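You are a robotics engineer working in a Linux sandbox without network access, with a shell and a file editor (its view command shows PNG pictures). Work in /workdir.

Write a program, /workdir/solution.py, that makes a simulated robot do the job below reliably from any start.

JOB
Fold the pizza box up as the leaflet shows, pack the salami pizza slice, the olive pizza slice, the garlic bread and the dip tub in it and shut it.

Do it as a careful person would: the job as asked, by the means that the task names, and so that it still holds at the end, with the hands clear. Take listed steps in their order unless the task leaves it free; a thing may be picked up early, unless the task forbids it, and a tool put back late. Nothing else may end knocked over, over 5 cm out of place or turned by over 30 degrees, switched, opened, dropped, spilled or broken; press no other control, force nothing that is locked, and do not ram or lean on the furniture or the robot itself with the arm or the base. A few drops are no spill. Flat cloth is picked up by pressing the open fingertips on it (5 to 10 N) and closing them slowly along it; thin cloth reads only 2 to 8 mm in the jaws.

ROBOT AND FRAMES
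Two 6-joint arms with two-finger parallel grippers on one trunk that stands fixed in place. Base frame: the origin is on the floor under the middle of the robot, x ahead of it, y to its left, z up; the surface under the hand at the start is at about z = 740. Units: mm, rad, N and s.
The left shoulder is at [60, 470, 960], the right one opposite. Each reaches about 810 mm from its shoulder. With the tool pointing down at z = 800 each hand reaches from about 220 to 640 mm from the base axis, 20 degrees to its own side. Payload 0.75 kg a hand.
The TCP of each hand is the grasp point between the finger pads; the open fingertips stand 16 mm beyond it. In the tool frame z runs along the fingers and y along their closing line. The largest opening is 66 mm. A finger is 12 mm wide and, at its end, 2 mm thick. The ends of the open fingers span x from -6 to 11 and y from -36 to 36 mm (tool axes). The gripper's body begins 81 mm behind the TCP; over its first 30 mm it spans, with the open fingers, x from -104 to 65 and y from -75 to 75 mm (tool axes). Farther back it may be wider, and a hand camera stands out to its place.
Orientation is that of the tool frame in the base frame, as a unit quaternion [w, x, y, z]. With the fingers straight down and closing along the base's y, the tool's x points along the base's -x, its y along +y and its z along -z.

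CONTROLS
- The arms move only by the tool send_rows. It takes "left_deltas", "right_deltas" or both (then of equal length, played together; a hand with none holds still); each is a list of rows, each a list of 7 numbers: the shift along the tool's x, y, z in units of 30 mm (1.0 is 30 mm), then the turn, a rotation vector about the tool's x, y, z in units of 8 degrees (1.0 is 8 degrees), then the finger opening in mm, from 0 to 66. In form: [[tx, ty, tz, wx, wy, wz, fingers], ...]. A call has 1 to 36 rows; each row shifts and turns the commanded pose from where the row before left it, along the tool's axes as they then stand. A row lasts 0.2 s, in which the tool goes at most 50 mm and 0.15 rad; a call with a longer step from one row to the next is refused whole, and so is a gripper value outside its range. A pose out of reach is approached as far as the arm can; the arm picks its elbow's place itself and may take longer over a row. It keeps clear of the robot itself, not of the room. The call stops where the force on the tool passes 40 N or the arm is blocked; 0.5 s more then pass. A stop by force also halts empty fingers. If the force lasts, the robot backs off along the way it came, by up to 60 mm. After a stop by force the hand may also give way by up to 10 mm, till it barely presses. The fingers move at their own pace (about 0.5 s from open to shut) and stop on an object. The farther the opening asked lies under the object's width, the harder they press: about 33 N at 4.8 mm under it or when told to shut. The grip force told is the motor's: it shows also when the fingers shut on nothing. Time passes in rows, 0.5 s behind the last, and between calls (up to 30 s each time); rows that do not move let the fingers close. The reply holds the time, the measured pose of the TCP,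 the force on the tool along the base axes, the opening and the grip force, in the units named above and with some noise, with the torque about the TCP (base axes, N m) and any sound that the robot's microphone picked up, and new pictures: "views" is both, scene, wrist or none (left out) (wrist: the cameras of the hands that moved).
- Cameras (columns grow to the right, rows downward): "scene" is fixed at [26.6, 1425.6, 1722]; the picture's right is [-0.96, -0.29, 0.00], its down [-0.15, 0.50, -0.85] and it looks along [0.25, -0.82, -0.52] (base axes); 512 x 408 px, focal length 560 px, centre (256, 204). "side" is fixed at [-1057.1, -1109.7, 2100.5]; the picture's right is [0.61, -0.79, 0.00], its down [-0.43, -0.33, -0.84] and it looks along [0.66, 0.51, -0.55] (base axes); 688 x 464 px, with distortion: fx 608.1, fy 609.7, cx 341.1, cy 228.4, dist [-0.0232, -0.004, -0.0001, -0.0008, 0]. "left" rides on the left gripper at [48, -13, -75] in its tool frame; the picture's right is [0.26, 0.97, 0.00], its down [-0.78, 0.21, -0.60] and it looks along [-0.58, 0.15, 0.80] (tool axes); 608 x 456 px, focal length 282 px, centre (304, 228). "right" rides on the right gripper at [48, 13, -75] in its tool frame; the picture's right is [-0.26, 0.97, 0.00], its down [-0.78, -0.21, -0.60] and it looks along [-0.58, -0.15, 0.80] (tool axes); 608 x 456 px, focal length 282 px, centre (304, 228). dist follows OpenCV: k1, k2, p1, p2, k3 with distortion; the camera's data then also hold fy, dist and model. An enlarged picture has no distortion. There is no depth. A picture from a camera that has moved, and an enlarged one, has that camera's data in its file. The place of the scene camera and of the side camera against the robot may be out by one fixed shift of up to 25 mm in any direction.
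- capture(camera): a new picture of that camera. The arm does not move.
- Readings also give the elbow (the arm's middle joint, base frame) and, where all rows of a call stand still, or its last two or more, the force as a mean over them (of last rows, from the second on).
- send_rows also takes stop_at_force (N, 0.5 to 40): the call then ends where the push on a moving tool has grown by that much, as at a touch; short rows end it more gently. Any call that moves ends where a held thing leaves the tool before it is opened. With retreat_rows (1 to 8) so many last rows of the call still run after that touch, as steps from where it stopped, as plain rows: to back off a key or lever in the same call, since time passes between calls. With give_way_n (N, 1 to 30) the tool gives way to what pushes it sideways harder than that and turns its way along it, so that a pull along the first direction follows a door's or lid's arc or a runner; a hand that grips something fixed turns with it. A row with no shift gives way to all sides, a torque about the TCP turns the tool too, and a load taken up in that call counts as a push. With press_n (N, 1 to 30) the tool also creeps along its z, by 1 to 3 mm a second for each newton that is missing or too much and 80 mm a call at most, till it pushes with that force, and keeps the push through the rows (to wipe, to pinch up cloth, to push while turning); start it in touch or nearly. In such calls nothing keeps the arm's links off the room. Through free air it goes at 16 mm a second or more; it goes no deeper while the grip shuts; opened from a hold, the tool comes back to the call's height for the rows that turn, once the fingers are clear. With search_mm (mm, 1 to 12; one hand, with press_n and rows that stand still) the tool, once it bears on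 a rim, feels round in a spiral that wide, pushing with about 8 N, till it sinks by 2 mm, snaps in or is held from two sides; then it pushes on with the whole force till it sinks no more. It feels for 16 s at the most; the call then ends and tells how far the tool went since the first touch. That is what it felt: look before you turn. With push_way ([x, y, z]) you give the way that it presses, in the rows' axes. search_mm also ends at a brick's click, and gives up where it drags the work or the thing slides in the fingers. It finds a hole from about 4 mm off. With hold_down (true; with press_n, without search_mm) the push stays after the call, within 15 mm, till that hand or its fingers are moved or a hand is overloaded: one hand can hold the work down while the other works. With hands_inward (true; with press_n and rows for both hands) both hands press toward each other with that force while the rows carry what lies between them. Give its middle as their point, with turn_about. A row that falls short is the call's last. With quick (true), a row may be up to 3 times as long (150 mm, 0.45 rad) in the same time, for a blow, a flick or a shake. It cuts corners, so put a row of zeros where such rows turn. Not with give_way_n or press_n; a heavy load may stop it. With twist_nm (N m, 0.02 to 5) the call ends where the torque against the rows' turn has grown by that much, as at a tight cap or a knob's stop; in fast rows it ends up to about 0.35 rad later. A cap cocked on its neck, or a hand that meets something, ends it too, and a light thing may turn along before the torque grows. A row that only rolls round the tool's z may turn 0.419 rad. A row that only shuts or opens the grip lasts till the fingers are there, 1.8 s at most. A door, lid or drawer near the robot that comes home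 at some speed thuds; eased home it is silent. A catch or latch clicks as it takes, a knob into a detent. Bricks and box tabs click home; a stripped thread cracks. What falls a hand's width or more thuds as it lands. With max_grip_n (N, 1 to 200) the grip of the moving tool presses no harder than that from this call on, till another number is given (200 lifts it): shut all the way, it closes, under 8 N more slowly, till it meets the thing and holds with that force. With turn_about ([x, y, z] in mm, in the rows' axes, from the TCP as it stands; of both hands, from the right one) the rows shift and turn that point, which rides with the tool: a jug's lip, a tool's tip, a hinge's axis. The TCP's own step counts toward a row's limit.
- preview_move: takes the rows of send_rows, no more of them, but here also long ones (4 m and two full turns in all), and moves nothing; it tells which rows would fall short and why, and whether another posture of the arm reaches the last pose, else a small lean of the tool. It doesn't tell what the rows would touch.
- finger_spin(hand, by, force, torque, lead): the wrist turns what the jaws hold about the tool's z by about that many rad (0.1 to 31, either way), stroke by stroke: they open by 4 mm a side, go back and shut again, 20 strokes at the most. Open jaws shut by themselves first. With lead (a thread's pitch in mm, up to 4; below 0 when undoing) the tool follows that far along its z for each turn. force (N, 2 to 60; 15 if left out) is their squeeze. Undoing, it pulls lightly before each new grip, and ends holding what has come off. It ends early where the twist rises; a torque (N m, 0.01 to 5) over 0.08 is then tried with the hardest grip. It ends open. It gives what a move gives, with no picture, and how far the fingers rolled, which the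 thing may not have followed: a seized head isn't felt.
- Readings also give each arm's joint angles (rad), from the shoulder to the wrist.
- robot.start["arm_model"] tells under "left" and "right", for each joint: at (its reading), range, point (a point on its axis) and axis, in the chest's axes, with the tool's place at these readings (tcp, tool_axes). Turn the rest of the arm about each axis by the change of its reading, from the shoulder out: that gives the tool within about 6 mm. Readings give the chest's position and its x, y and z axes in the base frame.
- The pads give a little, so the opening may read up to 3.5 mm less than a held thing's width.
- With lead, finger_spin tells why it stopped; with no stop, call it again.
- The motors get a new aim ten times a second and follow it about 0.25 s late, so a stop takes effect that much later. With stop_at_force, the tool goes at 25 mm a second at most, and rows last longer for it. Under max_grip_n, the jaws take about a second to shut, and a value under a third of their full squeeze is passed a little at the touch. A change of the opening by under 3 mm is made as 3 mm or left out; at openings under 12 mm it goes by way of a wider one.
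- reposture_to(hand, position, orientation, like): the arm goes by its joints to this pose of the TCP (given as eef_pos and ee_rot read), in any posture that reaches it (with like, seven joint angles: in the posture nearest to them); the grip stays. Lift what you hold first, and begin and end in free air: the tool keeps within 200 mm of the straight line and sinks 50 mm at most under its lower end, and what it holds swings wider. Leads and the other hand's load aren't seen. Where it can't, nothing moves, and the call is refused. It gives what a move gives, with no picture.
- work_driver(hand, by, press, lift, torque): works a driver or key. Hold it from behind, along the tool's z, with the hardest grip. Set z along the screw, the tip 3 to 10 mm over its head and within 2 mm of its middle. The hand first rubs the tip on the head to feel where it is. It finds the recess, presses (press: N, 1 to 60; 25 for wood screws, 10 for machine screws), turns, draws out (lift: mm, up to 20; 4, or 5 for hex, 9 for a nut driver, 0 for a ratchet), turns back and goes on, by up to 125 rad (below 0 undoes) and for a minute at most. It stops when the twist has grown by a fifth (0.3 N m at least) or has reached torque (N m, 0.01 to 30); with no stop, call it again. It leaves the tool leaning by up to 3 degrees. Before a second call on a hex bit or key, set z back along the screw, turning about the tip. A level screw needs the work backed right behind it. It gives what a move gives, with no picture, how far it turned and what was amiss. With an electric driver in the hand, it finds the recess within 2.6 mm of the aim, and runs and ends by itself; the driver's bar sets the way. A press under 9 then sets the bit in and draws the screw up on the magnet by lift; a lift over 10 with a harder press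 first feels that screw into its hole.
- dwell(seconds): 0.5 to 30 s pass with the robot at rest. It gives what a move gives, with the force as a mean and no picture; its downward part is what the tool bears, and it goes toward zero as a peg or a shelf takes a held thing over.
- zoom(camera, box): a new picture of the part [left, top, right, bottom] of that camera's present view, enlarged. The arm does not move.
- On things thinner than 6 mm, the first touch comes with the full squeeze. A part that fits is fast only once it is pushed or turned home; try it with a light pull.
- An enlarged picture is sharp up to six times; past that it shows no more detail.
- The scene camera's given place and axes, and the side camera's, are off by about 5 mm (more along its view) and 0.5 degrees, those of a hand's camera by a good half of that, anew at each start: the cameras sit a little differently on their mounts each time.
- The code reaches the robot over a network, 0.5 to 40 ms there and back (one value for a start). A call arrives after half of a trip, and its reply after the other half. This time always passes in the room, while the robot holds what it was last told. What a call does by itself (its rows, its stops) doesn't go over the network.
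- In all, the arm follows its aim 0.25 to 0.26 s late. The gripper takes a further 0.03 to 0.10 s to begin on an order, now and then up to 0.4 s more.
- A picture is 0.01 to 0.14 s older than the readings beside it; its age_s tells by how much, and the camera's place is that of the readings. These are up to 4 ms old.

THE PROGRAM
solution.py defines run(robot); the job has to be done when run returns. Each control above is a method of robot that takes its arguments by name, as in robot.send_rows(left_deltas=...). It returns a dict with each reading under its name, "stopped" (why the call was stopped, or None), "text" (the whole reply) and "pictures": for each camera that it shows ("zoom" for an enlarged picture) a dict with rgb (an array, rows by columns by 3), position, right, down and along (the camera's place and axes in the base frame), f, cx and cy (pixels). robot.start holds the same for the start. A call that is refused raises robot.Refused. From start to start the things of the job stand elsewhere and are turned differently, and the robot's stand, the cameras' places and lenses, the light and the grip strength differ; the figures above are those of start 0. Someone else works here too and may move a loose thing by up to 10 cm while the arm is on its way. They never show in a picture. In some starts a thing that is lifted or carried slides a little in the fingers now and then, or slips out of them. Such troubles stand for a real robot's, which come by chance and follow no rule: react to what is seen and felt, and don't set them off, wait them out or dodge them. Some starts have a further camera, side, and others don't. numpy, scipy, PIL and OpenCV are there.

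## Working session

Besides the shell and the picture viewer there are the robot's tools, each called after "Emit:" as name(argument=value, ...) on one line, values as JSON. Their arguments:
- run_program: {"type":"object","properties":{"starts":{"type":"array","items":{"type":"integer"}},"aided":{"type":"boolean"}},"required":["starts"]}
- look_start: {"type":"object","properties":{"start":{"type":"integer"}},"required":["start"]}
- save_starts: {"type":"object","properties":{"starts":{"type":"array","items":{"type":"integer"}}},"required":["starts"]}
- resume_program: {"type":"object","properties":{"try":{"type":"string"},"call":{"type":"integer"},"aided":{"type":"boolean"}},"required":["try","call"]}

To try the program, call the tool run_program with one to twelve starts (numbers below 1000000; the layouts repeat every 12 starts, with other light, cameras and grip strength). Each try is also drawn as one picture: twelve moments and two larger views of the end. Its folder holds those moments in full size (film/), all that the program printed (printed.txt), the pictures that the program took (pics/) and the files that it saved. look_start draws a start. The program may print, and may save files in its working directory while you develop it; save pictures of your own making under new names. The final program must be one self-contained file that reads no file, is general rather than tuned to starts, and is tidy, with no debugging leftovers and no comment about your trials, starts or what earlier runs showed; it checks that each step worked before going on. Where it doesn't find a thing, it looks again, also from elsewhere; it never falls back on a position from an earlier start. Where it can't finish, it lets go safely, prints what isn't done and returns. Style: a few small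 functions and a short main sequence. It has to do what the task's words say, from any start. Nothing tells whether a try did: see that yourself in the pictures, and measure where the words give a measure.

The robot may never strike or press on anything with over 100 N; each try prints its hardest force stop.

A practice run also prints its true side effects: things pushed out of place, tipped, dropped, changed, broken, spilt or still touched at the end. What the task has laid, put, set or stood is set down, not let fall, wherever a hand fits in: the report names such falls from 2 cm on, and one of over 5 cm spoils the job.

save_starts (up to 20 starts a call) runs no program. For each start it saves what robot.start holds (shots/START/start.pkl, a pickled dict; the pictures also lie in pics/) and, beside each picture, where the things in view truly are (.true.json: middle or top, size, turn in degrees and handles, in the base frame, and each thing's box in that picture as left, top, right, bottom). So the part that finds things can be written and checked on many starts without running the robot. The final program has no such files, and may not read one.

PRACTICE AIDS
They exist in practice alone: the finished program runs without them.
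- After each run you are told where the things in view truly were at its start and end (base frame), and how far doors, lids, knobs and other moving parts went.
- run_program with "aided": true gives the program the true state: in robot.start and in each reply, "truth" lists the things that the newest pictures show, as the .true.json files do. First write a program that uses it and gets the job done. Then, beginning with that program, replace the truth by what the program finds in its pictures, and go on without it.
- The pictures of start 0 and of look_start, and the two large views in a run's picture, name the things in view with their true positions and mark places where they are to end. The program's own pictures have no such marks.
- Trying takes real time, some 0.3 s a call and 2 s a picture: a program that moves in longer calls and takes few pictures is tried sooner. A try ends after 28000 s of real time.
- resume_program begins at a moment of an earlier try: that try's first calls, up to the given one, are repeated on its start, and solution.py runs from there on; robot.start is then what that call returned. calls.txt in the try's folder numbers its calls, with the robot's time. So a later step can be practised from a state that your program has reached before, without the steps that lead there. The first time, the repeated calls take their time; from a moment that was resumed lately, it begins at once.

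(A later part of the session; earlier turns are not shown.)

```bash
cd /workdir; cat src/d_arm.py src/e_look.py
```

```text
# ---------------------------------------------------------------- the arms

JOINTS = [0, 1, 3, 4, 5, 6]
SLACK = np.radians([.17, .95, .48, .14, .3, .23])       # by how much friction holds each joint back


class Arm:
    """One arm and its camera.  It takes and tells poses in the box's frame."""

    def __init__(self, robot, name, box):
        model, chest = robot.start['arm_model'][name], np.array(robot.start['chest position'])
        self.robot, self.name, self.box = robot, name, box
        self.zero, self.limits = np.array(model['at'])[JOINTS], np.array(model['range'])[JOINTS].T
        self.pivots, self.axes = np.array(model['point'])[JOINTS] + chest, unit(np.array(model['axis'])[JOINTS])
        self.home = frame(Rotation.from_matrix(np.transpose(model['tool_axes'])).as_matrix(), model['tcp'] + chest)
        self.errors = np.zeros(18)      # of the joints' readings, the arm's base and the camera's mount
        self.gap, self.clicks = OPEN, 0
        self.read(robot.start)
        self.mount = inv(self.reading) @ camera_frame(robot.start['pictures'][name])
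        self.start_afresh()

    def read(self, reply):
        w, x, y, z = reply[self.name + '_ee_rot']
        self.reading = frame(Rotation.from_quat([x, y, z, w]).as_matrix(), reply[self.name + '_eef_pos'])
        self.joints = self.solve(self.reading, np.array(reply[self.name + '_joint angles'])[JOINTS])[0]
        self.opening = reply[self.name + '_finger_gap']
        self.clicks += reply['text'].count('click')
        return reply

    def start_afresh(self):
        self.aimed, self.sent, self.lag, self.target = self.joints, self.joints, np.zeros(6), self.pose(self.joints)

    def chain(self, joints):
        """The tool's pose at these joint readings, and how it moves with each of them."""
        T, pivots, axes = np.eye(4), [], []
        turns = Rotation.from_rotvec(self.axes * (joints - self.zero)[:, None]).as_matrix()
        for R, pivot, axis in zip(turns, self.pivots, self.axes):
            pivots.append(apply(T, pivot))
            axes.append(T[:3, :3] @ axis)
            T = T @ frame(R, pivot - R @ pivot)
        T = T @ self.home
        return T, np.c_[np.cross(axes, T[:3, 3] - pivots), 200 * np.array(axes)].T

    def solve(self, T, joints):
        """The joint readings for a tool pose, found from a guess, and how far they fall short."""
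        for _ in range(40):
            now, J = self.chain(joints)
            miss = np.r_[T[:3, 3] - now[:3, 3], 200 * np.radians(rotation_vector(T @ inv(now)))]
            if norm(miss) < .02:
                break
            step = np.linalg.solve(J.T @ J + 4 * np.eye(6), J.T @ miss)
            joints = np.clip(joints + step * min(1, .4 / abs(step).max()), *self.limits)
        return joints, norm(miss)

    def base(self):
        return shift(*self.pivots[1]) @ nudge(self.errors[6:12]) @ shift(*-self.pivots[1])

    def pose(self, joints):
        """Where the tool truly is, in the robot's frame."""
        return self.base() @ self.chain(joints + np.radians(self.errors[:6]))[0]

    def camera(self, joints):
        return self.pose(joints) @ nudge(self.errors[12:]) @ self.mount

    def reach(self, pose, guess):
        offsets = np.radians(self.errors[:6])
        joints, miss = self.solve(inv(self.base()) @ self.box.pose @ pose, guess + offsets)
        return joints - offsets, miss

    def posture(self, pose):
        """The joints for a pose, elbow up and wrist down, and how far they fall short."""
        x, y, _ = apply(self.box.pose @ pose, TIP) - self.pivots[1]
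        waist = np.arctan2(y, x) * self.axes[0, 2]
        found = [self.reach(pose, np.array([waist, .3, 1.4, 0, 1.3, roll])) for roll in (0, -2, 2)]
        return min(found, key=lambda f: f[1] + .1 * abs(f[0][3]) + .01 * abs(f[0][5]))

    @property
    def aim(self):
        return inv(self.box.pose) @ self.target

    @property
    def at(self):
        return inv(self.box.pose) @ self.pose(self.joints)

    def rows(self, path, pressing):
        """Rows for send_rows; each joint is sent ahead by its slack, on the side that it is moving to."""
        rows, last = [], self.chain(self.sent)[0]
        for pose, self.gap in path:
            joints = self.reach(pose, self.aimed)[0]
            if not pressing:
                self.lag = np.clip(self.lag + (joints - self.aimed) / np.radians(.12), -1, 1)
            self.aimed, self.sent, self.target = joints, joints + SLACK * self.lag, self.box.pose @ pose
            for step in between(last, self.chain(self.sent)[0], 44, 8):
                rows.append([*(six(inv(last) @ step) / np.repeat([30, 8], 3)).tolist(), float(self.gap)])
                last = step
        return rows

    def follow(self, path, **options):
        """Plays a list of (pose, opening) and tells whether the arm got through it."""
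        rows = self.rows(path, 'press_n' in options)
        for k in range(0, len(rows), 36):
            reply = self.read(self.robot.send_rows(**{self.name + '_deltas': rows[k:k + 36]}, **options))
            if reply['stopped'] or 'out of reach' in reply['text']:
                self.start_afresh()
                return False
        return True

    def press(self, path, force, way=-Z, **options):
        return self.follow(path, press_n=force, push_way=(unit(way) @ self.aim[:3, :3]).tolist(), **options)

    def grip(self, gap, force=200):
        return self.follow([(self.aim, gap)] * 2, max_grip_n=force)

    def glide(self, poses, gap):
        """Follows poses through free air, where the readings tell what the motors were last sent."""
        before = self.joints
        if not self.follow([(pose, self.gap if gap is None else gap) for pose in poses]):
            return False
        moved = (abs(self.lag) > .99) & (abs(self.joints - before) > np.radians(.3))
        self.aimed, self.sent = self.joints, np.where(moved, self.joints + SLACK * self.lag, self.sent)
        self.lag = np.clip((self.sent - self.joints) / SLACK, -1, 1)
        return True

    def move(self, pose, gap=None, within=8):
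        """Goes straight to a pose, and tells whether the fingertips came that near to it."""
        for _ in range(3):
            self.glide(between(self.aim, pose), gap)
            if norm(apply(self.at, TIP) - apply(pose, TIP)) < within:
                return True
        return False

    def rise(self, height=90, gap=None):
        lift = height - apply(self.aim, TIP)[2]
        if lift > 10:
            self.move(shift(z=lift) @ self.aim, gap, within=15)

    def travel(self, pose, gap=None):
        """Goes to a pose, the fingertips on a straight line and the wrist turning as its joints allow."""
        goal, end = self.posture(pose)[0], apply(pose, TIP)
        for _ in range(3):
            start, path = apply(self.aim, TIP), []
            for t in ramp(0, 1, int(max(norm(end - start) / 30, norm(goal - self.aimed) / .12)) + 1):
                R = (inv(self.box.pose) @ self.pose(self.aimed + t * (goal - self.aimed)))[:3, :3]
                path.append(frame(R, start + t * (end - start) - R @ TIP))
            if self.glide(path, gap):
                return

    def wait(self, seconds):
        self.read(self.robot.dwell(seconds=seconds))

    def look(self):
        return View(self.robot.capture(camera=self.name)['pictures'][self.name], self.camera(self.joints))
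# ---------------------------------------------------------------- knowing where the box and the hands are

ERROR_SPREAD = np.array([1, .4, .4, 2, 2, 3, 4, 4, 3, .2, .2, .2, .4, .4, .4, .3, .3, .3])
ANY_ANGLE = (0, 15, 30, 45, 60, 75, 90, 105)


def camera_place(view, mount):
    """Where the camera sits on the hand, from the sharp corners of the two open fingertips in its picture."""
    rays, corners = [], [(7, OPEN / 2, 16), (7, -OPEN / 2, 16)]
    for corner in corners:
        edges = corner + np.array([(0, 0, 0), (-10, 0, 0), (3, 4 * np.sign(corner[1]), -10)])
        tip, *beside = view.project(apply(inv(mount), edges))
        window = tip + np.stack(np.meshgrid(*[np.arange(-28, 28, .25)] * 2), -1)
        red = view.sample(view.rgb[..., 0], window)
        finger = window[red < np.percentile(red, (5, 80)) @ (.55, .45)]
        pixel = finger[(finger @ unit(tip - beside).sum(0)).argmax()]
        rays.append(mount[:3, :3] @ unit([*(pixel - view.centre), view.f]))
    across = [np.eye(3) - np.outer(ray, ray) for ray in rays]
    return np.linalg.solve(sum(across), sum(A @ corner for A, corner in zip(across, corners)))


def calibrate(arm, sightings):
    """Finds the errors of the arm's readings, and the box's place, that best explain several sightings of it."""
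    data, guess = [], arm.box.pose
    for joints, view, fit in sightings:
        seen = inv(view.camera) @ fit.box
        wobble = np.array([six(inv(seen) @ nudge(d) @ seen) for d in np.diag([.4, .4, .4, .1, .1, .1])])
        data.append((joints, seen, np.linalg.cholesky(inv(inv(fit.weight + np.eye(6) / 100) + wobble.T @ wobble))))

    def misfit(x):
        arm.errors, arm.box.pose = x[:18] * ERROR_SPREAD, guess @ shift(*x[18:20]) @ turn(Z, x[20])
        return np.concatenate([x[:18]] + [six(inv(arm.camera(q) @ seen) @ arm.box.pose) @ W for q, seen, W in data])

    misfit(least_squares(misfit, np.r_[arm.errors / ERROR_SPREAD, 0, 0, 0], loss='soft_l1', f_scale=3).x)
    arm.target = arm.pose(arm.aimed)


def laid_flat(pose):
    return on_table(*pose[:2, 3], np.degrees(np.arctan2(pose[1, 0], pose[0, 0])))


def visit(arm, x, y, height, heading, lean=(0, 0)):
    """Takes the open hand to a place over the table, in the robot's frame, with its camera facing `heading`."""
    pose = tool((x, y, TABLE + height), (*lean, -1), np.array([-sin(heading), cos(heading), 0]))
    arm.rise(min(height, 110))
    arm.travel(inv(arm.box.pose) @ pose, OPEN)


def survey(arm, views, enough, reach=80, swing=10):
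    """Visits places to look at the flat blank from, till `enough` of them have shown it."""
    sightings, places = [], []
    for place in views:
        visit(arm, *place)
        view = arm.look()
        fit = locate(view, arm.box.pose, [arm.box.angles], reach, swing, sure=False)
        if fit:
            places.append(camera_place(view, arm.mount))
            sightings.append((arm.joints, view, fit))
            arm.box.pose, arm.mount[:3, 3] = laid_flat(fit.box), np.median(places, 0)
            calibrate(arm, sightings)
        if len(sightings) == enough:
            return
    if len(sightings) < enough / 2:
        raise NotDone('the blank was not found')


def sight(arm, options=({},), reach=40, swing=8):
    """Looks for the box near where it was, notes its pose and the creases that were in doubt, and tells if it could."""
    box = arm.box
    fit = locate(arm.look(), laid_flat(box.pose), [box.angles | option for option in options], reach, swing)
    if fit:
        box.pose = fit.box
        box.angles |= {crease: fit.angles[crease] for crease in options[0]}
    return fit is not None


def find_box(arm, options=({},)):
    """Looks for the box from high up, from one place after another."""
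    x, y = arm.box.pose[:2, 3]
    views = {'right': [(x - 90, y - 60, 260, 0), (x - 40, y - 160, 240, 50), (x - 90, y - 20, 200, -50)],
             'left': [(x - 30, max(y + 200, 40), 220, -90), (x - 80, max(y + 160, 40), 260, -40)]}
    for view in views[arm.name]:
        visit(arm, *view)
        if sight(arm, options, 130, 30):
            return
    raise NotDone('the box was lost from sight')


def hover(arm, pose, options=({},), reach=40, swing=8):
    """Takes the hand to a pose over the box and makes sure of the box from there, if need be from higher up."""
    for again in (False, True, True):
        arm.rise(min(apply(pose, TIP)[2], 80))
        arm.travel(pose, OPEN)
        if not sight(arm, options, reach, swing):
            if again:
                return
            find_box(arm, options)
        if norm(apply(arm.aim, TIP) - apply(pose, TIP)) < 30:
            return
    arm.travel(pose)
```

```bash
cd /workdir; cat src/f_fold.py src/h_steps.py; cat dev/harness.py dev/build.py; cat solution.py
```

```text
# ---------------------------------------------------------------- handling the card

Flap = namedtuple('Flap', 'crease edge width way')


def flap(crease, x, y, outward, width, way):
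    """A flap, worked at the point (x, y) of its crease, with the tool's y pointing out (1) or in (-1)."""
    return Flap(crease, shift(x, y, CARD) @ turn(Z, outward), width, way)


FAR_SIDE = flap('far side', -96.5, 0, 180, 48.3, -1)
NEAR_SIDE = flap('near side', 96.5, 0, 0, 48.3, 1)
FRONT = flap('front', 0, -101.7, -90, 47.9, 1)
WALL_TOP = flap('wall top', 0, -149.6, -90, 54.4, 1)
NEAR_WING = flap('near wing', 91.7, 225, 0, 40.7, 1)
FAR_WING = flap('far wing', -91.7, 250, 180, 40.7, -1)
LID_FLAP = flap('lid flap', 0, 343, 90, 40.5, -1)


def leaning(flap, x, z, tilt, gap=0):
    """The tool's pose with its inner fingertip at (x, z) from the crease, the fingers pointing out by `tilt`."""
    along = (sin(tilt), 0, -cos(tilt))
    return flap.edge @ tool((x, 0, z), along, flap.way * X, at=TIP - flap.way * gap / 2 * Y)


def drag(arm, x, y):
    """Drags the flat blank under two fingertips till its far side lies at (x, y) and faces clear of the arm's line."""
    for _ in range(8):
        pose = arm.box.pose
        askew = six(inv(on_table(0, 0, 172)) @ pose)[5]
        goal = pose @ turn(Z, -max(askew, 0))
        goal[:2, 3] += (x, y) - (goal @ FAR_SIDE.edge)[:2, 3]
        ways = {v: (apply(inv(pose) @ goal, v * Y) - v * Y) * (1, 1, 0) for v in (20, 300)}
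        v = 20 if norm(ways[20]) > 30 else 300 if askew > 8 else None
        if v is None:
            return
        start = tool((0, v, CARD), -Z, X)
        arm.travel(shift(z=90) @ start, 40)
        arm.move(shift(z=12) @ start)
        arm.press([(start, 40)] * 4, 5)
        arm.press([(pose, 40) for pose in between(start, shift(*ways[v] * 1.15) @ start, 10)], 5)
        arm.box.pose = pose @ (shift(*ways[v]) if v == 20 else turn(Z, -np.degrees(ways[v][0] / v)))
        hover(arm, shift(z=150) @ start, reach=80, swing=16)
    raise NotDone('the blank could not be dragged into place')


def carry(arm, x, y, side=1):
    """Slides the box to (x, y) by its near (1) or far (-1) side, and turns it square to the robot."""
    goal, hold = on_table(x, y), tool((99 * side, 20, 26), -Z, X)
    for _ in range(3):
        off = six(inv(goal) @ arm.box.pose)
        if norm(off[:2]) < 15 and abs(off[5]) < 4:
            return
        hover(arm, shift(-25 * side, 0, 80) @ hold)
        arm.move(shift(z=35) @ hold, 40)
        arm.move(hold, within=3)
        arm.grip(0, 20)
        if arm.opening > .8:
            arm.follow([(pose, 0) for pose in between(hold, inv(arm.box.pose) @ goal @ hold, 12, 3)])
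            arm.box.pose = laid_flat(arm.pose(arm.joints) @ inv(hold))
        arm.grip(40)
        arm.rise()
    if norm((goal - arm.box.pose)[:2, 3]) > 30:
        raise NotDone('the box could not be slid into place')


def pin(arm, x, y, along, closing, force):
    """Holds the card down at (x, y) with the shut fingers till the hand is next moved."""
    hover(arm, tool((x, y, 110), along, closing))
    arm.move(tool((x, y, 12), along, closing), 0)
    for _ in range(3):
        if arm.press([(tool((x, y, CARD), along, closing), 0)] * 5, force, hold_down=True):
            return
    raise NotDone('the box could not be held down')


def level(arm, pose, tilt):
    """Rocks the pressing hand till one fingertip bears on the card and the other on the table; gives that tilt."""
    def outer_height():
        arm.press([(pose(tilt), OPEN)] * 2, 15)
        return apply(arm.at, TIP + np.sign(tilt_way) * OPEN / 2 * Y)[2]

    tilt_way = (pose(1)[:3, 2] - pose(0)[:3, 2]) @ pose(0)[:3, 1]
    heights = [outer_height()]
    while tilt < 3 and heights[-1] < min(heights) + .4:
        tilt += .7
        heights.append(outer_height())
    while tilt > -8 and heights[-1] > min(heights) + .25:
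        tilt -= .6
        heights.append(outer_height())
    return tilt


def wedge(arm, flap):
    """Raises a low flap: one fingertip pins the card behind the crease while the other lifts the flap's edge."""
    angle = arm.box.angles[flap.crease]
    flat, behind = angle < 8, OPEN - flap.width * cos(angle)
    tilt, x = (-6, -behind - 2) if flat else (0, -behind + 2)

    def pose(x, z, tilt):
        return leaning(flap, x, z + max(0, -OPEN * sin(tilt) - CARD), tilt, OPEN)

    def least_gap(tilt):
        """The opening that keeps the inner fingertip out of the crease."""
        lift = max(0, flap.width * sin(angle) - 6) + 6 * sin(max(tilt, 0))
        return np.sqrt(flap.width ** 2 - lift ** 2) + 6 * cos(tilt)

    arm.move(pose(5 - behind, 55, tilt), OPEN)
    arm.move(pose(5 - behind, 7, tilt), within=1.5)
    arm.follow([(pose(5 - behind, z, tilt), OPEN) for z in (5, 3, 1.5)]
               + [(pose(u, 1, tilt), OPEN) for u in ramp(5 - behind, x, 3)])
    bears = all(arm.press([(pose(x, 1, tilt), OPEN)] * 2, force) for force in (4, 8, 12, 15))
    if bears and flat:
        tilt = level(arm, lambda t: pose(x, 1, t), tilt)
    if bears and arm.press([(pose(x, 1, tilt), least_gap(0))] * 3, 15, max_grip_n=9):
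        tilts = np.r_[ramp(tilt, 10, 8), ramp(10, 22 if flat else 30, 8)]
        gaps = [max(least_gap(t), flat * (arm.opening - 3 - (k + 1) // 3 * 3)) for k, t in enumerate(tilts)]
        path = [(pose(x - min(10, 2 * k + 2), 1, t), gaps[k]) for k, t in enumerate(tilts)]
        way = flap.edge[:3, :3] @ (-.2, 0, -1)
        if all(arm.press(part, 15, way, max_grip_n=14 if flat else 9) for part in (path[:8], path[8:])):
            arm.wait(3)
    tilt = np.degrees(np.arcsin(arm.aim[:3, 2] @ flap.edge[:3, 0]))
    arm.follow([(pose(-behind - 12, 12, tilt), OPEN)] * 2, max_grip_n=200)
    arm.move(pose(-behind, 75, tilt / 2))


def overbend(arm, flap, most):
    """Pinches a steep flap near its edge and bends it far past upright, so that it springs back to upright."""
    angle = arm.box.angles[flap.crease]
    low = max(7, flap.width * sin(angle) - 15)
    x = (flap.width * cos(angle) + low * cos(angle) / sin(angle)) / 2
    radius = flap.width * (1 - sin(angle)) + low
    lean = np.degrees(np.arctan((99 + radius) / 75)) - 4

    def pose(bend, radius=radius):
        return leaning(flap, x + radius * cos(bend), radius * sin(bend) - CARD / 2, min(bend - 90, lean))

    arm.move(pose(90, 70), 56)
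    arm.move(pose(90, low), within=2)
    arm.follow([(pose(90, z), 0) for z in (low, low, *ramp(low, radius, 5))], max_grip_n=15)
    if arm.opening > .8:
        if arm.follow([(pose(bend), 0) for bend in (90, *ramp(90, most, 17))], max_grip_n=200):
            arm.wait(4)
        reached = 90 + np.degrees(np.arcsin(arm.aim[:3, 2] @ flap.edge[:3, 0]))
        arm.follow([(pose(bend), 0) for bend in ramp(reached, 90, 12)])
    arm.grip(36)
    arm.rise()


def fold(arm, flap, goal, put_back, most=156):
    """Works on a flap till it rests at `goal` degrees or more; `put_back` returns the box to where this is done."""
    options, overbent = [{flap.crease: angle} for angle in ANY_ANGLE], 0
    put_back()
    place = arm.box.pose @ flap.edge
    for _ in range(12):
        hover(arm, leaning(flap, -25, 100, 0), options=options)
        angle = arm.box.angles[flap.crease]
        if angle >= goal - 3 * max(overbent - 1, 0):
            return
        if norm((arm.box.pose @ flap.edge - place)[:2, 3]) > 30:
            put_back()
            hover(arm, leaning(flap, -25, 100, 0))
        if angle < 50:
            wedge(arm, flap)
        else:
            overbend(arm, flap, most)
            overbent += 1
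    raise NotDone(f'the {flap.crease} does not stay up')


def turn_ear(arm, u, v):
    """Pinches the ear at the corner (u, v) of the box and rolls it far inward, so that it springs back to square."""
    ear = f"{'near' if u > 0 else 'far'} {'back' if v > 0 else 'front'} ear"

    def pose(bend, z=22):
        outward = np.array([u * cos(bend), v * sin(bend), 0])
        return tool((u * (96.5 - 38 * sin(bend)), v * (98.2 + 38 * cos(bend)), z), -Z, -v * outward)

    for _ in range(4):
        hover(arm, pose(0, 100), options=[{ear: angle} for angle in (-7, 25, 55)])
        angle = arm.box.angles[ear]
        arm.move(shift(2 * u) @ pose(angle, 60), 30)
        arm.move(shift(2 * u) @ pose(angle), within=2)
        arm.grip(0)
        rolled = arm.opening > .8 and arm.follow([(pose(bend), 0) for bend in ramp(angle, 150, 22)])
        if rolled:
            arm.wait(4)
            rolled = arm.opening > .8
            arm.follow([(pose(bend), 0) for bend in ramp(150, 90, 9)])
        arm.grip(24)
        arm.rise()
        if rolled:
            arm.box.angles[ear] = 86
            return
    raise NotDone(f'the {ear} could not be turned in')


def roll_over(arm):
    """Gets a fingertip under the inner wall and pushes it up, over the ears and down into the box."""
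    way = np.array([(112, 11, 35, 0), (93, 11, 35, 0), (84, 20, 35, 0), (72, 32, 35, 0), (59, 44, 35, 0),
                    (45, 56, 30, 25), (31, 64, 25, 50), (5, 70, 20, 50), (-12, 69, 18, 50), (-24, 65, 15, 50),
                    (-31, 56, 12, 50), (-33, 46, 10, 50), (-32, 38, 7, 42), (-29, 31, 5, 36), (-20, 21, 0, 24),
                    (-9, 16, 0, 12)], float)    # fingertip from the front crease, lean of the fingers, opening
    hover(arm, leaning(FRONT, 90, 110, -20))
    arm.move(leaning(FRONT, 115, 55, -35), 0)
    arm.move(leaning(FRONT, 112, 11, -35), within=2)
    steps = np.concatenate([ramp(a, b, int(norm((b - a)[:2]) / 7) + 2) for a, b in zip(way, way[1:])])
    return arm.follow([(leaning(FRONT, x, z, -lean, gap), gap) for x, z, lean, gap in steps]) and arm.grip(0)


def click_home(arm):
    """Squeezes the doubled wall low down and rocks it till both tabs have clicked into the floor."""
    def pose(x, z, tilt=0):
        return leaning(FRONT, x, z, tilt)

    arm.clicks = 0
    for low in (5, 3, 7, 4):
        arm.follow([(pose(-11, 16), 26)] * 2 + [(pose(-11, z), 26) for z in ramp(16, low, 4)])
        arm.follow([(pose(-8, low + 1), 0)] * 3)
        for tilt in (-8, 4, -8, 4, -8, 4, 0):
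            arm.follow([(p, 0) for p in between(arm.aim, pose(-5, low + 1, tilt), degrees=2.5)])
        if arm.clicks >= 2:
            break
    arm.grip(30)
    arm.rise()
    return arm.clicks >= 2


def sweep(arm, flap):
    """Wipes an upright flap over flat with one fingertip, so that it springs back to lean inward."""
    def pose(bend):
        return leaning(flap, 30 * cos(bend) + 3.5 * sin(bend), 30 * sin(bend) - 3.5 * cos(bend) - CARD / 2, 0)

    for _ in range(3):
        hover(arm, leaning(flap, -40, 100, 0), options=[{flap.crease: angle} for angle in (70, 85, 100)])
        if arm.box.angles[flap.crease] > 96:
            return
        arm.move(shift(z=45) @ pose(60), 0)
        arm.move(pose(60), within=3)
        if arm.follow([(pose(bend), 0) for bend in ramp(60, 176, 19)]):
            arm.wait(4)
            arm.follow([(pose(bend), 0) for bend in ramp(176, 80, 8)])
        arm.rise()
    raise NotDone(f'the {flap.crease} does not lean inward')


def lift_back(arm):
    """Swings the back wall and the lid up by the near wing, and lets them sink back to rest."""
    def pose(bend, z=18):
        tilt = min(.55 * bend, 35)
        return tool(apply(turn(X, bend, (0, 101.7, CARD / 2)), (93.5, 250, z)), (0, sin(tilt), -cos(tilt)), X)

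    for _ in range(3):
        hover(arm, shift(-25) @ pose(0, 100))
        arm.move(pose(0, 60), 30)
        arm.move(pose(0), within=3)
        arm.grip(0, 15)
        lifted = arm.opening > .8 and arm.follow([(pose(bend), 0) for bend in ramp(0, 91, 24)])
        if lifted:
            arm.wait(4)
            arm.follow([(pose(bend), 0) for bend in ramp(91, 50, 9)])
        arm.grip(30)
        arm.move(arm.aim @ shift(z=-60))
        if lifted:
            arm.box.angles |= {'back': 35, 'lid': 6}
            return
    raise NotDone('the back wall could not be raised')
# ---------------------------------------------------------------- the job

def park(arm):
    visit(arm, 370, 330 if arm.name == 'left' else -440, 260, 0)


def lay_out(left, right):
    survey(right, [(290, y, 310, 0) for y in (-190, -60, -330)], 1, 260, 60)
    drag(right, 465, -170)
    survey(right, [(300, -130, 190, 0), (400, -110, 130, 80), (380, -380, 140, -80), (430, -230, 150, 10, (-.3, 0)),
                   (380, -150, 120, -70, (0, .5)), (330, -300, 150, 60, (.3, -.3))], 6)
    park(right)
    survey(left, [(330, 30, 220, -60), (340, 40, 130, -100), (370, 20, 130, -10, (0, -.6)),
                  (340, 0, 120, -90, (.2, -.6)), (300, -10, 170, -10)], 5)
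    park(left)


def fold_sides(left, right):
    fold(right, FAR_SIDE, 85, lambda: drag(right, 465, -170))
    fold(right, NEAR_SIDE, 85, lambda: carry(right, 406, -160, side=-1))


def fold_ears(left, right):
    for u, place, x in ((1, (398, -160), -50), (-1, (362, -180), 30)):
        carry(right, *place)
        pin(left, x, -190, (0, .9, -1), X, 12)
        for v in (1, -1):
            turn_ear(right, u, v)
        left.rise(120)
    park(left)


def fold_front(left, right):
    fold(right, WALL_TOP, 24, lambda: carry(right, 365, -178))
    carry(right, 385, -75)
    pin(right, 0, 0, (0, -.8, -1), -Y, 14)
    rolled = roll_over(left)
    park(right)
    if not (rolled and click_home(left)):
        raise NotDone('the tabs of the front wall did not click in')
    left.box.angles |= {'front': 89.5, 'wall top': 80, 'inner wall': 100, 'near front ear': 90, 'far front ear': 90,
                        'near side': 89, 'far side': 89}
    park(left)


def fold_lid(left, right):
    fold(right, NEAR_WING, 84, lambda: carry(right, 402, 10))
    fold(right, FAR_WING, 84, lambda: carry(right, 400, 10))
    fold(right, LID_FLAP, 80, lambda: carry(right, 395, -5), most=162)
    carry(right, 385, 25)
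    right.travel(leaning(LID_FLAP, -40, 130, 0))
    pin(left, -20, 10, (0, .8, -1), X, 14)
    sweep(right, LID_FLAP)


def raise_back(left, right):
    lift_back(right)
    left.rise()
    park(right)


STEPS = [('laying the blank out', lay_out), ('folding the sides up', fold_sides), ('turning the ears in', fold_ears),
         ('rolling the front wall', fold_front), ('folding up the flaps of the lid', fold_lid),
         ('raising the back wall', raise_back)]


def run(robot):
    box = SimpleNamespace(pose=on_table(400, -130), angles=dict.fromkeys(PANELS, 0.))
    left, right = Arm(robot, 'left', box), Arm(robot, 'right', box)
    for k, (_, step) in enumerate(STEPS):
        try:
            step(left, right)
        except NotDone as reason:
            print(f'Stopped because {reason}. Not done:', ', '.join(name for name, _ in STEPS[k:]))
            return
"""dev: runs final.py's steps with logging against the truth, saves/restores state"""
import sys,pickle,time,types,traceback,numpy as np
sys.path.insert(0,'/workdir/dev')
from build import build
from exp import boxframe,Logged
from steps import NAMES
F=types.ModuleType('final'); sys.modules['final']=F
SRC=build(); exec(compile(SRC,'/workdir/final.py','exec'),F.__dict__)
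np.set_printoptions(precision=1,suppress=True,linewidth=170)
REN={'top':'wall top','inner':'inner wall','flap':'lid flap'}
S=types.SimpleNamespace(B=None,ang={},E={},log=[],robot=None,things={},verbose=1,shots=0)
def short(n): return ''.join(w[0] for w in n.split())+('' if ' ' in n else n[1:3])
def out(*a,end='\n'):
    print(*a,end=end)
def note(r):
    if r.get('truth'):
        S.B=boxframe(r,S.B)
        for t in r['truth']:
            if 'now' in t: n=NAMES[t['name'][10:]]; S.ang[REN.get(n,n)]=t['now']
            else: S.things[t['name']]=t
class Spy(Logged):
    def __getattr__(s,k):
        f=getattr(s._r,k)
        def g(**kw):
            r=f(**kw); s.n+=1; note(r)
            if k=='capture' and kw['camera'] in ('left','right'): S.shots+=1; S.pos=r['pictures'][kw['camera']]['position']
            if k=='capture' and S.verbose>5:
                from kin import reading
                h=kw['camera']; out('creep',F.six(F.inv(reading(s.last,h))@F.camera_frame(r['pictures'][h])@F.inv(F.inv(reading(s.start,h))@F.camera_frame(s.start['pictures'][h]))).round(2)*10,end=' ')
            if k!='capture': s.last=r
            odd=[l[:70] for l in r['text'].split('\n') if not l.startswith(('t:','left_','right_','chest','left joints','right joints','stops so far','picture','Picture')) and l.strip()]
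            if odd and k!='capture' and S.verbose: out(f' >>{s.n}',odd[:2],end=' ')
            return r
        return g
def wrap(name,after):
    f=getattr(F,name)
    def g(*a,**k):
        r=f(*a,**k); after(r,*a,**k); return r
    setattr(F,name,g)
def where(B): return f'({B[0,3]:.0f},{B[1,3]:.0f},{np.degrees(np.arctan2(B[1,0],B[0,0]))%360:.0f})'
def after_locate(r,view,box,options,*a,**k):
    if S.robot is None: return
    S.fit=r; S.log.append(dict(call=S.robot.n,shot=S.shots-1,pos=S.pos,camera=view.camera,guess=box,options=options,a=a,k=k,fit=r,B=S.B,ang=dict(S.ang)))
    if r is None: out(f' NOFIT@{S.robot.n}',end=' ')
def after_survey(r,arm,*a,**k):
    if S.B is not None: S.E[arm.name]=S.B@F.inv(arm.box.pose)
    if S.verbose>1: out(arm.name,'cal',arm.errors,arm.mount[:3,3],where(arm.box.pose),S.B is not None and where(S.B))
def after_sight(r,arm,options=({},),*a,**k):
    if not r: return
    txt=' '.join(f'{short(c)}={arm.box.angles[c]:.0f}'+(f'/{S.ang.get(c,0):.0f}' if S.B is not None else '') for c in options[0])
    if S.B is not None and arm.name in S.E:
        p=F.apply(arm.at,F.TIP)*(1,1,0); e=F.apply(F.inv(S.B)@S.E[arm.name]@arm.box.pose,p)-p
        if S.verbose>1 or np.abs(e).max()>4: txt+=' e'+','.join(f'{x:.0f}' for x in e)
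    if S.verbose>1 or S.fit.misses>.15*S.fit.hits: txt+=f' h{S.fit.hits}-{S.fit.misses}'
    if txt and S.verbose: out(f'[{txt.strip()}]',end=' ')
wrap('locate',after_locate); wrap('survey',after_survey); wrap('sight',after_sight)
def watch(name):
    f=getattr(F,name)
    def g(arm,flap,*a,**k):
        S.flap=flap; S.first=True
        if S.verbose>1: out('\n'+name[:2],end=' ')
        try: return f(arm,flap,*a,**k)
        finally: S.flap=None
    setattr(F,name,g)
S.flap=None; watch('wedge'); watch('overbend')
def spy_follow(arm,path,**k):
    ok=follow0(arm,path,**k); fl=S.flap
    if fl and S.verbose>1 and S.B is not None and ('max_grip_n' in k and ('press_n' in k or path[-1][1]==0) or S.verbose>2 and 'press_n' in k):
        T=F.inv(fl.edge)@F.inv(S.B)@S.E[arm.name]@arm.pose(arm.joints); p=F.apply(T,F.TIP-fl.way*arm.opening/2*F.Y); o=F.apply(T,F.TIP+fl.way*arm.opening/2*F.Y)
        out(f"<{S.ang[fl.crease]:.0f} g{arm.opening:.0f}/{S.robot.last[arm.name+'_grip_force']:.0f} t{np.degrees(np.arcsin(T[0,2])):.1f} {p[0]:.0f},{p[2]:.1f} o{o[2]:.1f}>",end='')
    return ok
follow0=F.Arm.follow; F.Arm.follow=spy_follow
def state(): return ' '.join(f'{short(n)}={v:.0f}' for n,v in S.ang.items() if abs(v)>2)
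def tell(name,names=None):
    def after(r,*a,**k):
        if S.verbose: out(f"\n{name}@{S.robot.n}",'' if r is None else r,where(S.B) if S.B is not None else '',' '.join(f'{S.ang.get(n,0):.0f}' for n in names or ()),end=' ')
    wrap(name,after)
FR=['front','wall top','inner wall','near side','far side','near front ear','far front ear']
tell('roll_over',FR); tell('click_home',FR); tell('turn_ear',[n for n in F.PANELS if 'ear' in n.split()]); tell('lift_back',['back','lid'])
def save(tag,left,right):
    for a in (left,right): a.robot=None
    pickle.dump((left,right,S.B,S.ang,S.E,S.things,S.robot.n),open(f'{tag}.pkl','wb'))
    for a in (left,right): a.robot=S.robot
    out(f'\n== {tag} @{S.robot.n}',where(S.B) if S.B is not None else where(left.box.pose),' '.join(f'{short(n)}={v:.0f}' for n,v in S.ang.items() if abs(v)>2))
def begin(robot,state=None,verbose=1):
    S.verbose=verbose; open('final_used.py','w').write(SRC)
    if state:
        left,right,S.B,S.ang,S.E,S.things,n=pickle.load(open('/workdir/runs/'+state,'rb')); S.robot=left.robot=right.robot=Spy(robot,n)
    else:
        S.robot=Spy(robot); box=F.SimpleNamespace(pose=F.on_table(400,-130),angles=dict.fromkeys(F.PANELS,0.))
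        left,right=F.Arm(S.robot,'left',box),F.Arm(S.robot,'right',box)
    note(robot.start); return left,right
def go(robot,first=0,last=99,state=None,verbose=1,then=None):
    left,right=begin(robot,state,verbose); t=time.time()
    try:
        for k,(name,step) in list(enumerate(F.STEPS))[first:last+1]:
            step(left,right); save(f's{k}',left,right)
        if then: then(left,right)
    except F.NotDone as e: out('\nNOT DONE:',e); save('fail',left,right)
    except Exception: out(traceback.format_exc()[-700:])
    finally:
        pickle.dump(S.log,open('log.pkl','wb')); out(f'{time.time()-t:.0f}s')
import glob
def build():
    s='\n\n'.join(open(f).read().strip('\n')+'\n' for f in sorted(glob.glob('/workdir/src/*.py')))
    open('/workdir/final.py','w').write(s); return s
if __name__=='__main__': print(len(build().split('\n')),'lines')
import sys; sys.path.insert(0,'/workdir/dev')
from harness import *
def run(robot): go(robot,2,3,'069_start0/s1.pkl',verbose=2)
```

```bash
cd /workdir; ls runs | tr '\n' ' '; echo; cat runs/071_start0/printed.txt | tail -40; cat tmp/close.py; ls tmp
```

```text
002_start0 003_start1 004_start1 005_start1 006_start1 006_start2 006_start7 007_start11 008_start11 009_start11 010_start11 011_start11 012_start11 013_start11 014_start11 015_start11 016_start11 017_start11 018_start11 019_start11 020_start11 021_start11 022_start11 023_start11 024_start11 025_start11 026_start11 027_start11 028_start11 029_start11 030_start11 031_start11 032_start11 033_start11 034_start11 035_start11 036_start11 037_start11 038_start11 039_start11 040_start11 041_start11 042_start11 043_start11 044_start11 045_start11 046_start11 047_start11 048_start11 049_start11 050_start11 051_start11 052_start11 053_start11 054_start11 055_start11 056_start11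 057_start11 058_start11 059_start11 060_start11 061_start11 062_start11 063_start11 064_start11 065_start11 066_start0 066_start6 066_start9 067_start0 068_start0 069_start0 070_start0 071_start0 
[e0,1,0 h71-3] [e-0,-2,-1 h118-1] [nbe=-10/-8 e0,-2,0 h96-28] 
turn_ear@381  (388,-150,180) -7 84 -8 -8 [nfe=-7/-7 e-0,0,1 h85-2] 
turn_ear@391  (389,-150,180) 85 84 -7 -8 [e1,1,0 h110-9] [e0,-2,-1 h98-0] [fbe=-8/-8 e1,-2,-1 h132-4] 
turn_ear@415  (349,-174,181) 85 84 -7 85 [ffe=-4/-7 e-4,2,1 h303-49] 
turn_ear@427  (350,-175,181) 85 84 86 85 
== s2 @429 (349,-173,181) nfe=85 ns=86 ffe=85 nbe=84 fs=84 fbe=85
[wt=-1/-0 e-1,-1,-0 h77-0] 
we <1 g61/0 t-6.0 -3,3.3 o-3.1><1 g60/0 t13.5 -2,0.2 o14.3><1 g60/0 t25.8 -2,0.7 o26.7>[wt=1/1 e-1,-0,-0 h71-0] 
we <1 g61/2 t-2.7 -4,-0.0 o-2.9><1 g60/0 t13.4 -4,0.1 o13.9><1 g59/0 t25.5 -4,0.6 o26.1>[wt=2/1 e-1,0,-0 h75-0] 
we <1 g62/3 t-2.6 -5,-0.3 o-3.0><1 g60/0 t13.3 -5,0.0 o14.0><1 g60/0 t25.4 -4,0.5 o26.1>[wt=1/1 e-1,-0,-0 h71-14] 
we <1 g61/0 t-3.2 0,0.3 o-3.1><1 g61/0 t13.6 1,0.2 o14.5><1 g60/0 t25.6 1,0.5 o26.6>[wt=2/1 e-1,0,-0 h67-0] [e1,1,0 h82-0] [e-2,-0,-0 h79-0] 
we <1 g60/2 t-2.8 -3,-0.1 o-3.0><1 g60/0 t14.1 -2,0.1 o14.8><1 g60/0 t26.0 -2,0.6 o26.8>[wt=1/1 e-1,-0,-0 h72-0] 
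we <1 g60/2 t-2.9 -6,-0.1 o-3.2><1 g60/0 t13.4 -6,-0.1 o13.8><1 g60/0 t25.6 -6,0.2 o26.3>[wt=3/1 e-1,0,-0 h74-0] 
we <1 g60/0 t-6.2 -3,3.7 o-2.9><1 g60/0 t13.5 -2,0.2 o14.3><1 g60/0 t25.5 -2,0.4 o26.2>[wt=1/1 e-2,-1,-0 h70-7] 
we <1 g60/3 t-2.7 -6,-0.3 o-3.1><1 g60/0 t13.6 -6,0.0 o14.2><1 g60/0 t25.4 -6,0.4 o26.2>[wt=1/1 e-1,0,-0 h72-0] 
we <1 g60/3 t-2.8 -6,-0.1 o-3.0><1 g60/0 t13.4 -6,0.0 o14.0><1 g60/0 t25.4 -5,0.7 o26.3>[wt=3/1 e-0,0,-0 h75-0] 
we <1 g60/0 t-3.7 -2,0.8 o-3.1><1 g60/0 t13.7 -1,0.2 o14.5><1 g60/0 t25.6 -1,0.5 o26.5>[wt=1/1 e-1,-0,-0 h70-2] [e1,-0,0 h87-0] [e-2,-0,-0 h80-0] 
we <1 g61/4 t-2.7 -6,-0.3 o-3.2><1 g59/0 t13.4 -6,0.0 o13.7><1 g58/0 t25.3 -5,0.5 o25.5>[wt=2/1 e-2,0,-0 h72-0] 
we <1 g61/0 t-2.9 -3,0.1 o-3.0><1 g61/0 t13.7 -2,0.0 o14.4><1 g60/0 t25.3 -2,0.6 o26.3>
NOT DONE: the wall top does not stay up

== fail @762 (351,-184,181) nfe=85 ns=86 ffe=85 nbe=84 fs=84 fbe=85
569s
import sys,time; sys.path.insert(0,'/workdir/dev')
from steps import *
def run(robot):
    s=J=Job(robot,'063_start11/b.pkl'); J.look(); h='right'; N=['back','lid','near wing','far wing','flap']
    T=tool((20,-98,32),(0,0,-1),(0,-1,0))
    s.go('left',frame(p=(0,0,55))@T,40); s.go('left',T,tol=2); s.play('left',[(T,0)]*2,max_grip_n=200); s.look(); s.rep('held','left',[])
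    def P(b,l,off=0):
        L=panel_frames({'back':b,'lid':l})['lid']; t=np.radians(np.interp(b+l,(90,180),(15,40)))
        p=apply(L,(0,344.5,-1.5))+(0,2+off,-18) if b+l<90 else apply(L,(0,326.5,-3.5))
        return tool(p,(0,-np.sin(t),-np.cos(t)),(0,-1,0),at=[2,0,18])
    s.go(h,frame(p=(0,0,90))@P(35,6,25),0); s.go(h,P(35,6,25),tol=3)
    def seg(a,b,n=8):
        s.play(h,[(P(*x),0) for x in np.linspace(a,b,n+1)[1:]]); s.rep('push',h,N)
    seg((35,6,25),(35,6,0),2); seg((35,6),(65,10)); seg((65,10),(91,12)); seg((91,12),(91,32))
    s.play('left',[(T,40)]*2); s.go('left',frame(p=(0,-10,40))@T); s.go('left',frame(p=(0,-130,110))@T); s.rep('let go',h,N)
    seg((91,32),(91,55)); seg((91,55),(91,72)); s.pic((0,0,50),160); s.save('a'); seg((91,72),(91,82),4); seg((91,82),(91,91),4)
    s.play(h,[(P(91,91),0)]*5,press_n=8); s.rep('pressed',h,N); s.wait(3)
    s.rise(h,80); s.wait(5); s.rep('free',h,N); s.pic((0,0,50),160); s.save('b')
a.png
b.png
close.py
k.py
k19.png
k21.png
kp.py
poses.pkl
push.py
reach.py
reach2.py
reach3.py
reach4.py
t1.py
t2.py
t3.py
t4.py
t5.py
```

```bash
cd /workdir; cat dev/steps.py; cat runs/048*/printed.txt | tail -60
```

```text
from exp import *
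from coll import clearance,hands_gap
NAMES={'right side':'near side','left side':'far side','front wall':'front','wall top':'top','inner wall':'inner','back wall':'back','lid':'lid','lid flap':'flap','right lid wing':'near wing','left lid wing':'far wing'}
for a,b in (('right','near'),('left','far')):
    for e in ('front','back'): NAMES[f'{a} {e} ear']=f'{b} {e} ear'
def short(n): return ''.join(w[0] for w in n.split()) if ' ' in n else n
class Job:
    def __init__(s,robot,f):
        s.rig,s.B,_,_=load(robot,f); s.robot=s.rig.robot; s.arm=s.rig.arm; s.ang=getattr(s.arm['left'],'ang',{}); s.see(robot.start)
    def save(s,tag): s.arm['left'].ang=s.ang; save(s.rig,s.B,tag)
    def see(s,r):
        if r.get('truth'):
            s.now=boxframe(r,s.B)
            for t in r['truth']:
                if 'now' in t: s.ang[NAMES[t['name'][10:]]]=t['now']
        return r
    def look(s): s.B=s.now
    def check(s,h,path):
        T,g=path[-1]; c=clearance(h,T,s.arm[h].opening,s.now,s.ang)[0]
        if c[0]<6: print('   !! close',h,round(c[0]),c[1:])
        d=hands_gap(s.arm['left'].aim,s.arm['left'].opening,s.arm['right'].aim,s.arm['right'].opening)
        if d<20: print('   !! hands',round(d))
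    def play(s,h,path,**k):
        path=[(s.B@T,g) for T,g in path]; r=s.see(s.rig.play({h:path},**k)); s.check(h,path); return r
    def go(s,h,T,gap=None,**k):
        r=s.see(s.rig.go(h,s.B@T,gap,**k)); s.check(h,[(s.B@T,gap)]); return r
    def aim(s,h): return inv(s.B)@s.arm[h].aim
    def at(s,h): return inv(s.B)@s.arm[h].pose()
    def line(s,h,T,gap=None,step=8,deg=4,**k):
        return s.play(h,[(M,s.arm[h].gap if gap is None else gap) for M in between(s.aim(h),T,step,deg)],**k)
    def rise(s,h,dz=60,gap=None): return s.go(h,frame(p=(0,0,dz))@s.aim(h),gap)
    def wait(s,t): return s.see(s.robot.dwell(seconds=t))
    def rep(s,txt,h='right',names=None):
        a=s.arm[h]; T=inv(s.now)@a.pose(); b=boxpos(s.rig.last)
        print(txt,apply(T,TIP).round().astype(int),'g',round(a.opening),'F',round(np.linalg.norm(a.force)),' '.join(f'{short(n)}={v:.0f}' for n,v in s.ang.items() if (abs(v)>2 if names is None else n in names)),s.now[:2,3].round().astype(int),round(np.degrees(np.arctan2(s.now[1,0],s.now[0,0]))%360),f'TILT{b[2]}' if b and b[2] else '')
    def pic(s,p,half=150): zoom_at(s.robot,apply(s.now,p),half)
    def stroke(s,h,name,F,sg,r,th,tilt,hold=3,P=12,S=10,keep=6,clear=5):
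        flat=th<5; d=min(25,66-clear-r*np.cos(np.radians(th))); t0=-3 if flat else 0; A=s.arm[h]
        def pose(z,t,g,d=d):
            a=np.radians(t); return F@tool((-d,0,z),(np.sin(a),0,-np.cos(a)),(sg,0,0),at=[2,-sg*g/2,18])
        def G(t):
            a=np.radians(max(t,0)); return r*np.sqrt(1-min(.9,np.sin(np.radians(th))+keep*np.sin(a)/r)**2)+keep*np.cos(a)
        down=lambda k:list(map(float,s.aim(h)[:3,:3].T@F[:3,:3]@unit([-k,0,-1])))
        s.go(h,pose(62,t0,66),66); s.look(); s.go(h,pose(7,t0,66),tol=1.5,step=12)
        s.play(h,[(pose(z,t0,66),66) for z in (5,3,1,0,-1)])
        s.play(h,[(pose(-1,t0,66),66)]*3,press_n=P-2)
        s.play(h,[(s.aim(h),G(0))]*3,max_grip_n=S); g=A.opening; dd=d-(66-g)/2; log=[f'g{g:.0f}/{G(0):.0f}']; t=t0
        for a in (8,20,34,tilt):
            path=[(pose(-1,t0,g,dd+4),G(a))]*2 if a==8 else []
            path+=[(pose(-1,u,g,dd+min(12,4+u-t0)),G(a)) for u in np.linspace(t,a,9)[1:]]; t=a
            r_=s.play(h,path,press_n=P,ramp=1e9,push_way=down(.2)); log.append(f"{s.ang[name]:.0f}/{A.opening:.0f}/{r_[h+'_grip_force']:.0f}")
            if r_['stopped'] or r_[h+'_grip_force']<2: break
        else: s.wait(hold)
        print('  ',*log)
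        s.play(h,[(pose(12,t,66,dd+6),66)]*2); s.go(h,pose(75,t/2,66)); s.flat()
    def flat(s):
        b=boxpos(s.rig.last)
        if b and b[2]>3: raise RuntimeError('box lifted')
    def carry(s,x,y,yaw=180,v=20):
        h='right'; G=frame(p=(x,y,740))@turn((0,0,1),yaw); T=tool((99,v,28),(0,0,-1),(1,0,0))
        s.go(h,frame(p=(0,0,55))@T,40); s.look(); s.go(h,T,40,tol=1.5); s.play(h,[(T,0)]*2,max_grip_n=20)
        s.line(h,inv(s.B)@G@T,step=12,deg=3); s.play(h,[(s.aim(h),40)]*2); s.rise(h); s.look(); s.rep('carried',names=[])
    def bend(s,h,name,F,sg,th,top=139):
        def pose(t,up=0):
            return F@frame(p=(0,0,up-1.5))@turn((0,1,0),90-t)@tool((0,0,8),(0,0,-1),(sg,0,0))
        x=frame(p=F[:3,0]*20*np.cos(np.radians(th)))
        s.go(h,x@pose(90,55),50); s.look(); s.go(h,x@pose(90),tol=2)
        s.play(h,[(M,0) for M in between(s.aim(h),pose(90),4)]+[(pose(90),0)]*2,max_grip_n=200); s.rep('  pinch',h)
        s.play(h,[(pose(t),0) for t in np.linspace(90,top,13)[1:]]); s.wait(4); s.rep('  top',h)
        s.play(h,[(pose(t),0) for t in np.linspace(top,85,11)[1:]]+[(pose(85),36)]*2); s.rise(h)
    def crease(s,h,name,F,sg,r,th,top=156,hold=4):
        a=np.radians(th); z=max(7,r*np.sin(a)-15); x=(r*np.cos(a)+z/np.tan(a))/2; R=r-(r*np.sin(a)-z); tilt=np.degrees(np.arctan((99+R)/75))-4
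        F=F@frame(p=(x,0,-1.5))
        def pose(th,t,R=R):
            a,t=np.radians(th),np.radians(t)
            return F@tool((R*np.cos(a),0,R*np.sin(a)),(np.sin(t),0,-np.cos(t)),(sg,0,0),at=[2,0,18])
        s.go(h,pose(90,0,70),56); s.look(); s.go(h,pose(90,0,z),tol=2)
        s.play(h,[(pose(90,0,z),0)]*2+[(pose(90,0,u),0) for u in np.linspace(z,R,6)[1:]],max_grip_n=15); s.rep('  pinch',h,[name])
        s.play(h,[(pose(90,0),0)]+[(pose(a,a-90),0) for a in np.linspace(90,90+tilt,15)[1:]],max_grip_n=200)
        s.play(h,[(pose(a,tilt),0) for a in np.linspace(90+tilt,top,4)[1:]]); s.wait(hold); s.rep('  top',h,[name])
        s.play(h,[(pose(a,min(tilt,a-90)),0) for a in np.linspace(top,90,13)[1:]]+[(pose(90,0),36)]*2); s.rise(h); s.rep('crease',h,[name]); s.flat()
    def drag(s,x,y):
        h='right'; T=tool((0,0,3),(0,0,-1),(1,0,0)); d=s.B[:3,:3].T@(np.array([x,y,740])-s.B[:3,3])
        s.go(h,frame(p=(0,0,12))@T,40); s.play(h,[(T,40)]*4,press_n=5)
        s.line(h,frame(p=d)@T,press_n=5); s.rise(h); s.look(); s.rep('dragged')
    def ear(s,h,su,sv,sy,top=152):
        def grip(a,z=24):
            a=np.radians(a); e=np.array([-su*np.sin(a),sv*np.cos(a),0]); n=np.array([su*np.cos(a),sv*np.sin(a),0])
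            return tool(np.array([su*96.5,sv*98.2,z])+38*e,(0,0,-1),sy*n)
        o=frame(p=(3*su,0,0))
        s.go(h,o@grip(0,80),30,deg=8); s.look(); s.go(h,o@grip(0),30,tol=1.5); s.play(h,[(grip(0),0)]*3,max_grip_n=200)
        for a,b in ((0,90),(90,top)):
            s.play(h,[(grip(t),0) for t in np.linspace(a,b,int((b-a)/7)+2)[1:]])
        s.wait(4); s.play(h,[(grip(t),0) for t in np.linspace(top,90,10)[1:]]+[(grip(90),24)]*2); s.rise(h); s.rep('ear',h)
    def fold(s,h,name,F,sg,r,place,goal=84,top=156):
        for i in range(8):
            th=s.ang.get(name,0)
            if th>=goal: break
            G=frame(p=(*place,740))@turn((0,0,1),180)
            if np.linalg.norm((G@F-s.now@F)[:3,3])>30: s.carry(*place)
            if th<50: s.stroke2(h,name,F,sg,r,th)
            else: s.crease(h,name,F,sg,r,th,top); break
            if i==2 and s.ang[name]<8: break
    def hold(s,h,p,z,y,force=10):
        s.go(h,tool((*p,70),z,y),0); s.look(); s.go(h,tool((*p,12),z,y))
        s.play(h,[(tool((*p,4),z,y),0)]*5,press_n=force,hold_down=True,push_way=list(map(float,tool((0,0,0),z,y)[:3,:3].T@[0,0,-1.])))
def edge(p,deg): return frame(p=(*p,3))@turn((0,0,1),deg)
def stroke2(s,h,name,F,sg,r,th,hold=3,P=15,keep=6,clear=5,push=10):
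    A=s.arm[h]; flat=th<8; g=66; d=g-r*np.cos(np.radians(th)); tilt=22 if flat else 30
    def pose(x,z,t,g=g):
        a=np.radians(t); low=max(0,-g*np.sin(a)-3)
        return F@tool((x,0,z+low),(np.sin(a),0,-np.cos(a)),(sg,0,0),at=[2,-sg*g/2,18])
    def G(t):
        a=np.radians(max(t,0)); return np.sqrt(r*r-(max(0,r*np.sin(np.radians(th))-6)+keep*np.sin(a))**2)+keep*np.cos(a)
    down=lambda k:list(map(float,s.aim(h)[:3,:3].T@F[:3,:3]@unit([-k,0,-1])))
    x=clear-d; t=-6 if flat else 0; x1=-d-2 if flat else -d+2
    s.go(h,pose(x,62,t),g); s.look(); s.go(h,pose(x,7,t),tol=1.5,step=12)
    s.play(h,[(pose(x,z,t),g) for z in (5,3,1.5)]+[(pose(u,1,t),g) for u in np.linspace(x,x1,4)[1:]])
    log=[]; low=[]
    def note(r_):
        T=inv(F)@inv(s.now)@A.pose(); p=apply(T,[2,-sg*A.opening/2,18])
        log.append(f"[{s.ang.get(name,0):.0f} g{A.opening:.0f}/{r_[h+'_grip_force']:.0f} t{np.degrees(np.arcsin(T[0,2])):.1f} {p[0]:.0f} F{np.linalg.norm(A.force):.0f}]")
    def press(t,P):
        s.play(h,[(pose(x1,1,t),g)]*2,press_n=P,ramp=1e9,push_way=down(0)); return apply(inv(s.B)@A.pose(),[2,sg*g/2,18])[2]
    for p in (4,8,12,P): low.append(press(t,p))
    if flat:
        while t<3 and low[-1]<min(low)+.4: t+=.7; low.append(press(t,P))
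        log.append(f'up{t:.1f}')
        while t>-8 and low[-1]>min(low)+.25: t-=.6; low.append(press(t,P))
        log.append(f'dn{t:.1f}')
    r_=s.play(h,[(pose(x1,1,t),G(0))]*3,press_n=P,max_grip_n=9,ramp=1e9,push_way=down(0)); note(r_); g1=A.opening; k=0
    for a in (10,tilt):
        path=[]
        for u in np.linspace(t,a,9)[1:]:
            k+=1; path.append((pose(x1-min(push,2*k),1,u),max(G(u),g1-3-3*(k//3)) if flat else G(u))); t=u
        r_=s.play(h,path,press_n=P,max_grip_n=14 if flat else 9,ramp=1e9,push_way=down(.2)); note(r_)
        if r_['stopped']: break
    else: s.wait(hold)
    print('  ',*log)
    s.play(h,[(pose(-d-12,12,t),66)]*2,max_grip_n=200); s.go(h,pose(-d,75,t/2,66)); s.rep(name,h,[name]); s.flat()
Job.stroke2=stroke2
carried [101  23  87] g 40 F 9 ns=86 nbe=-7 nfe=-6 fs=85 fbe=-5 ffe=-5 [ 359 -174] 181 
ear [60 98 82] g 24 F 10 ns=86 nbe=86 nfe=-6 fs=85 fbe=-5 ffe=-5 [ 363 -180] 180 
ear [ 63 -99  78] g 24 F 8 ns=86 nbe=86 nfe=86 fs=85 fbe=-5 ffe=-5 [ 363 -180] 180 
ear [-56  99  81] g 24 F 8 ns=86 nbe=86 nfe=86 fs=86 fbe=86 ffe=-5 [ 368 -185] 180 
ear [ -59 -100   79] g 24 F 7 ns=86 nbe=86 nfe=86 fs=86 fbe=86 ffe=84 [ 366 -188] 179 
== saved e at call 384
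   58 8/57/8 16/56/6 31/55/4 36/53/5
flick [   1 -178   68] g 66 F 14 front=-0 top=16 inner=-1 [ 364 -190] 180 
   59 23/58/8 32/55/8 45/53/4 51/52/6
flick [   0 -176   65] g 66 F 12 front=-0 top=25 inner=-1 [ 363 -197] 180 
carried [100  20  83] g 40 F 8 ns=86 nbe=86 nfe=86 fs=86 fbe=86 top=25 ffe=83 [386 -76] 180 
hold [-2 -1  6] g 0 F 25 ns=86 nbe=86 nfe=86 fs=86 fbe=86 top=25 ffe=83 [391 -71] 179 
== saved a at call 418
```

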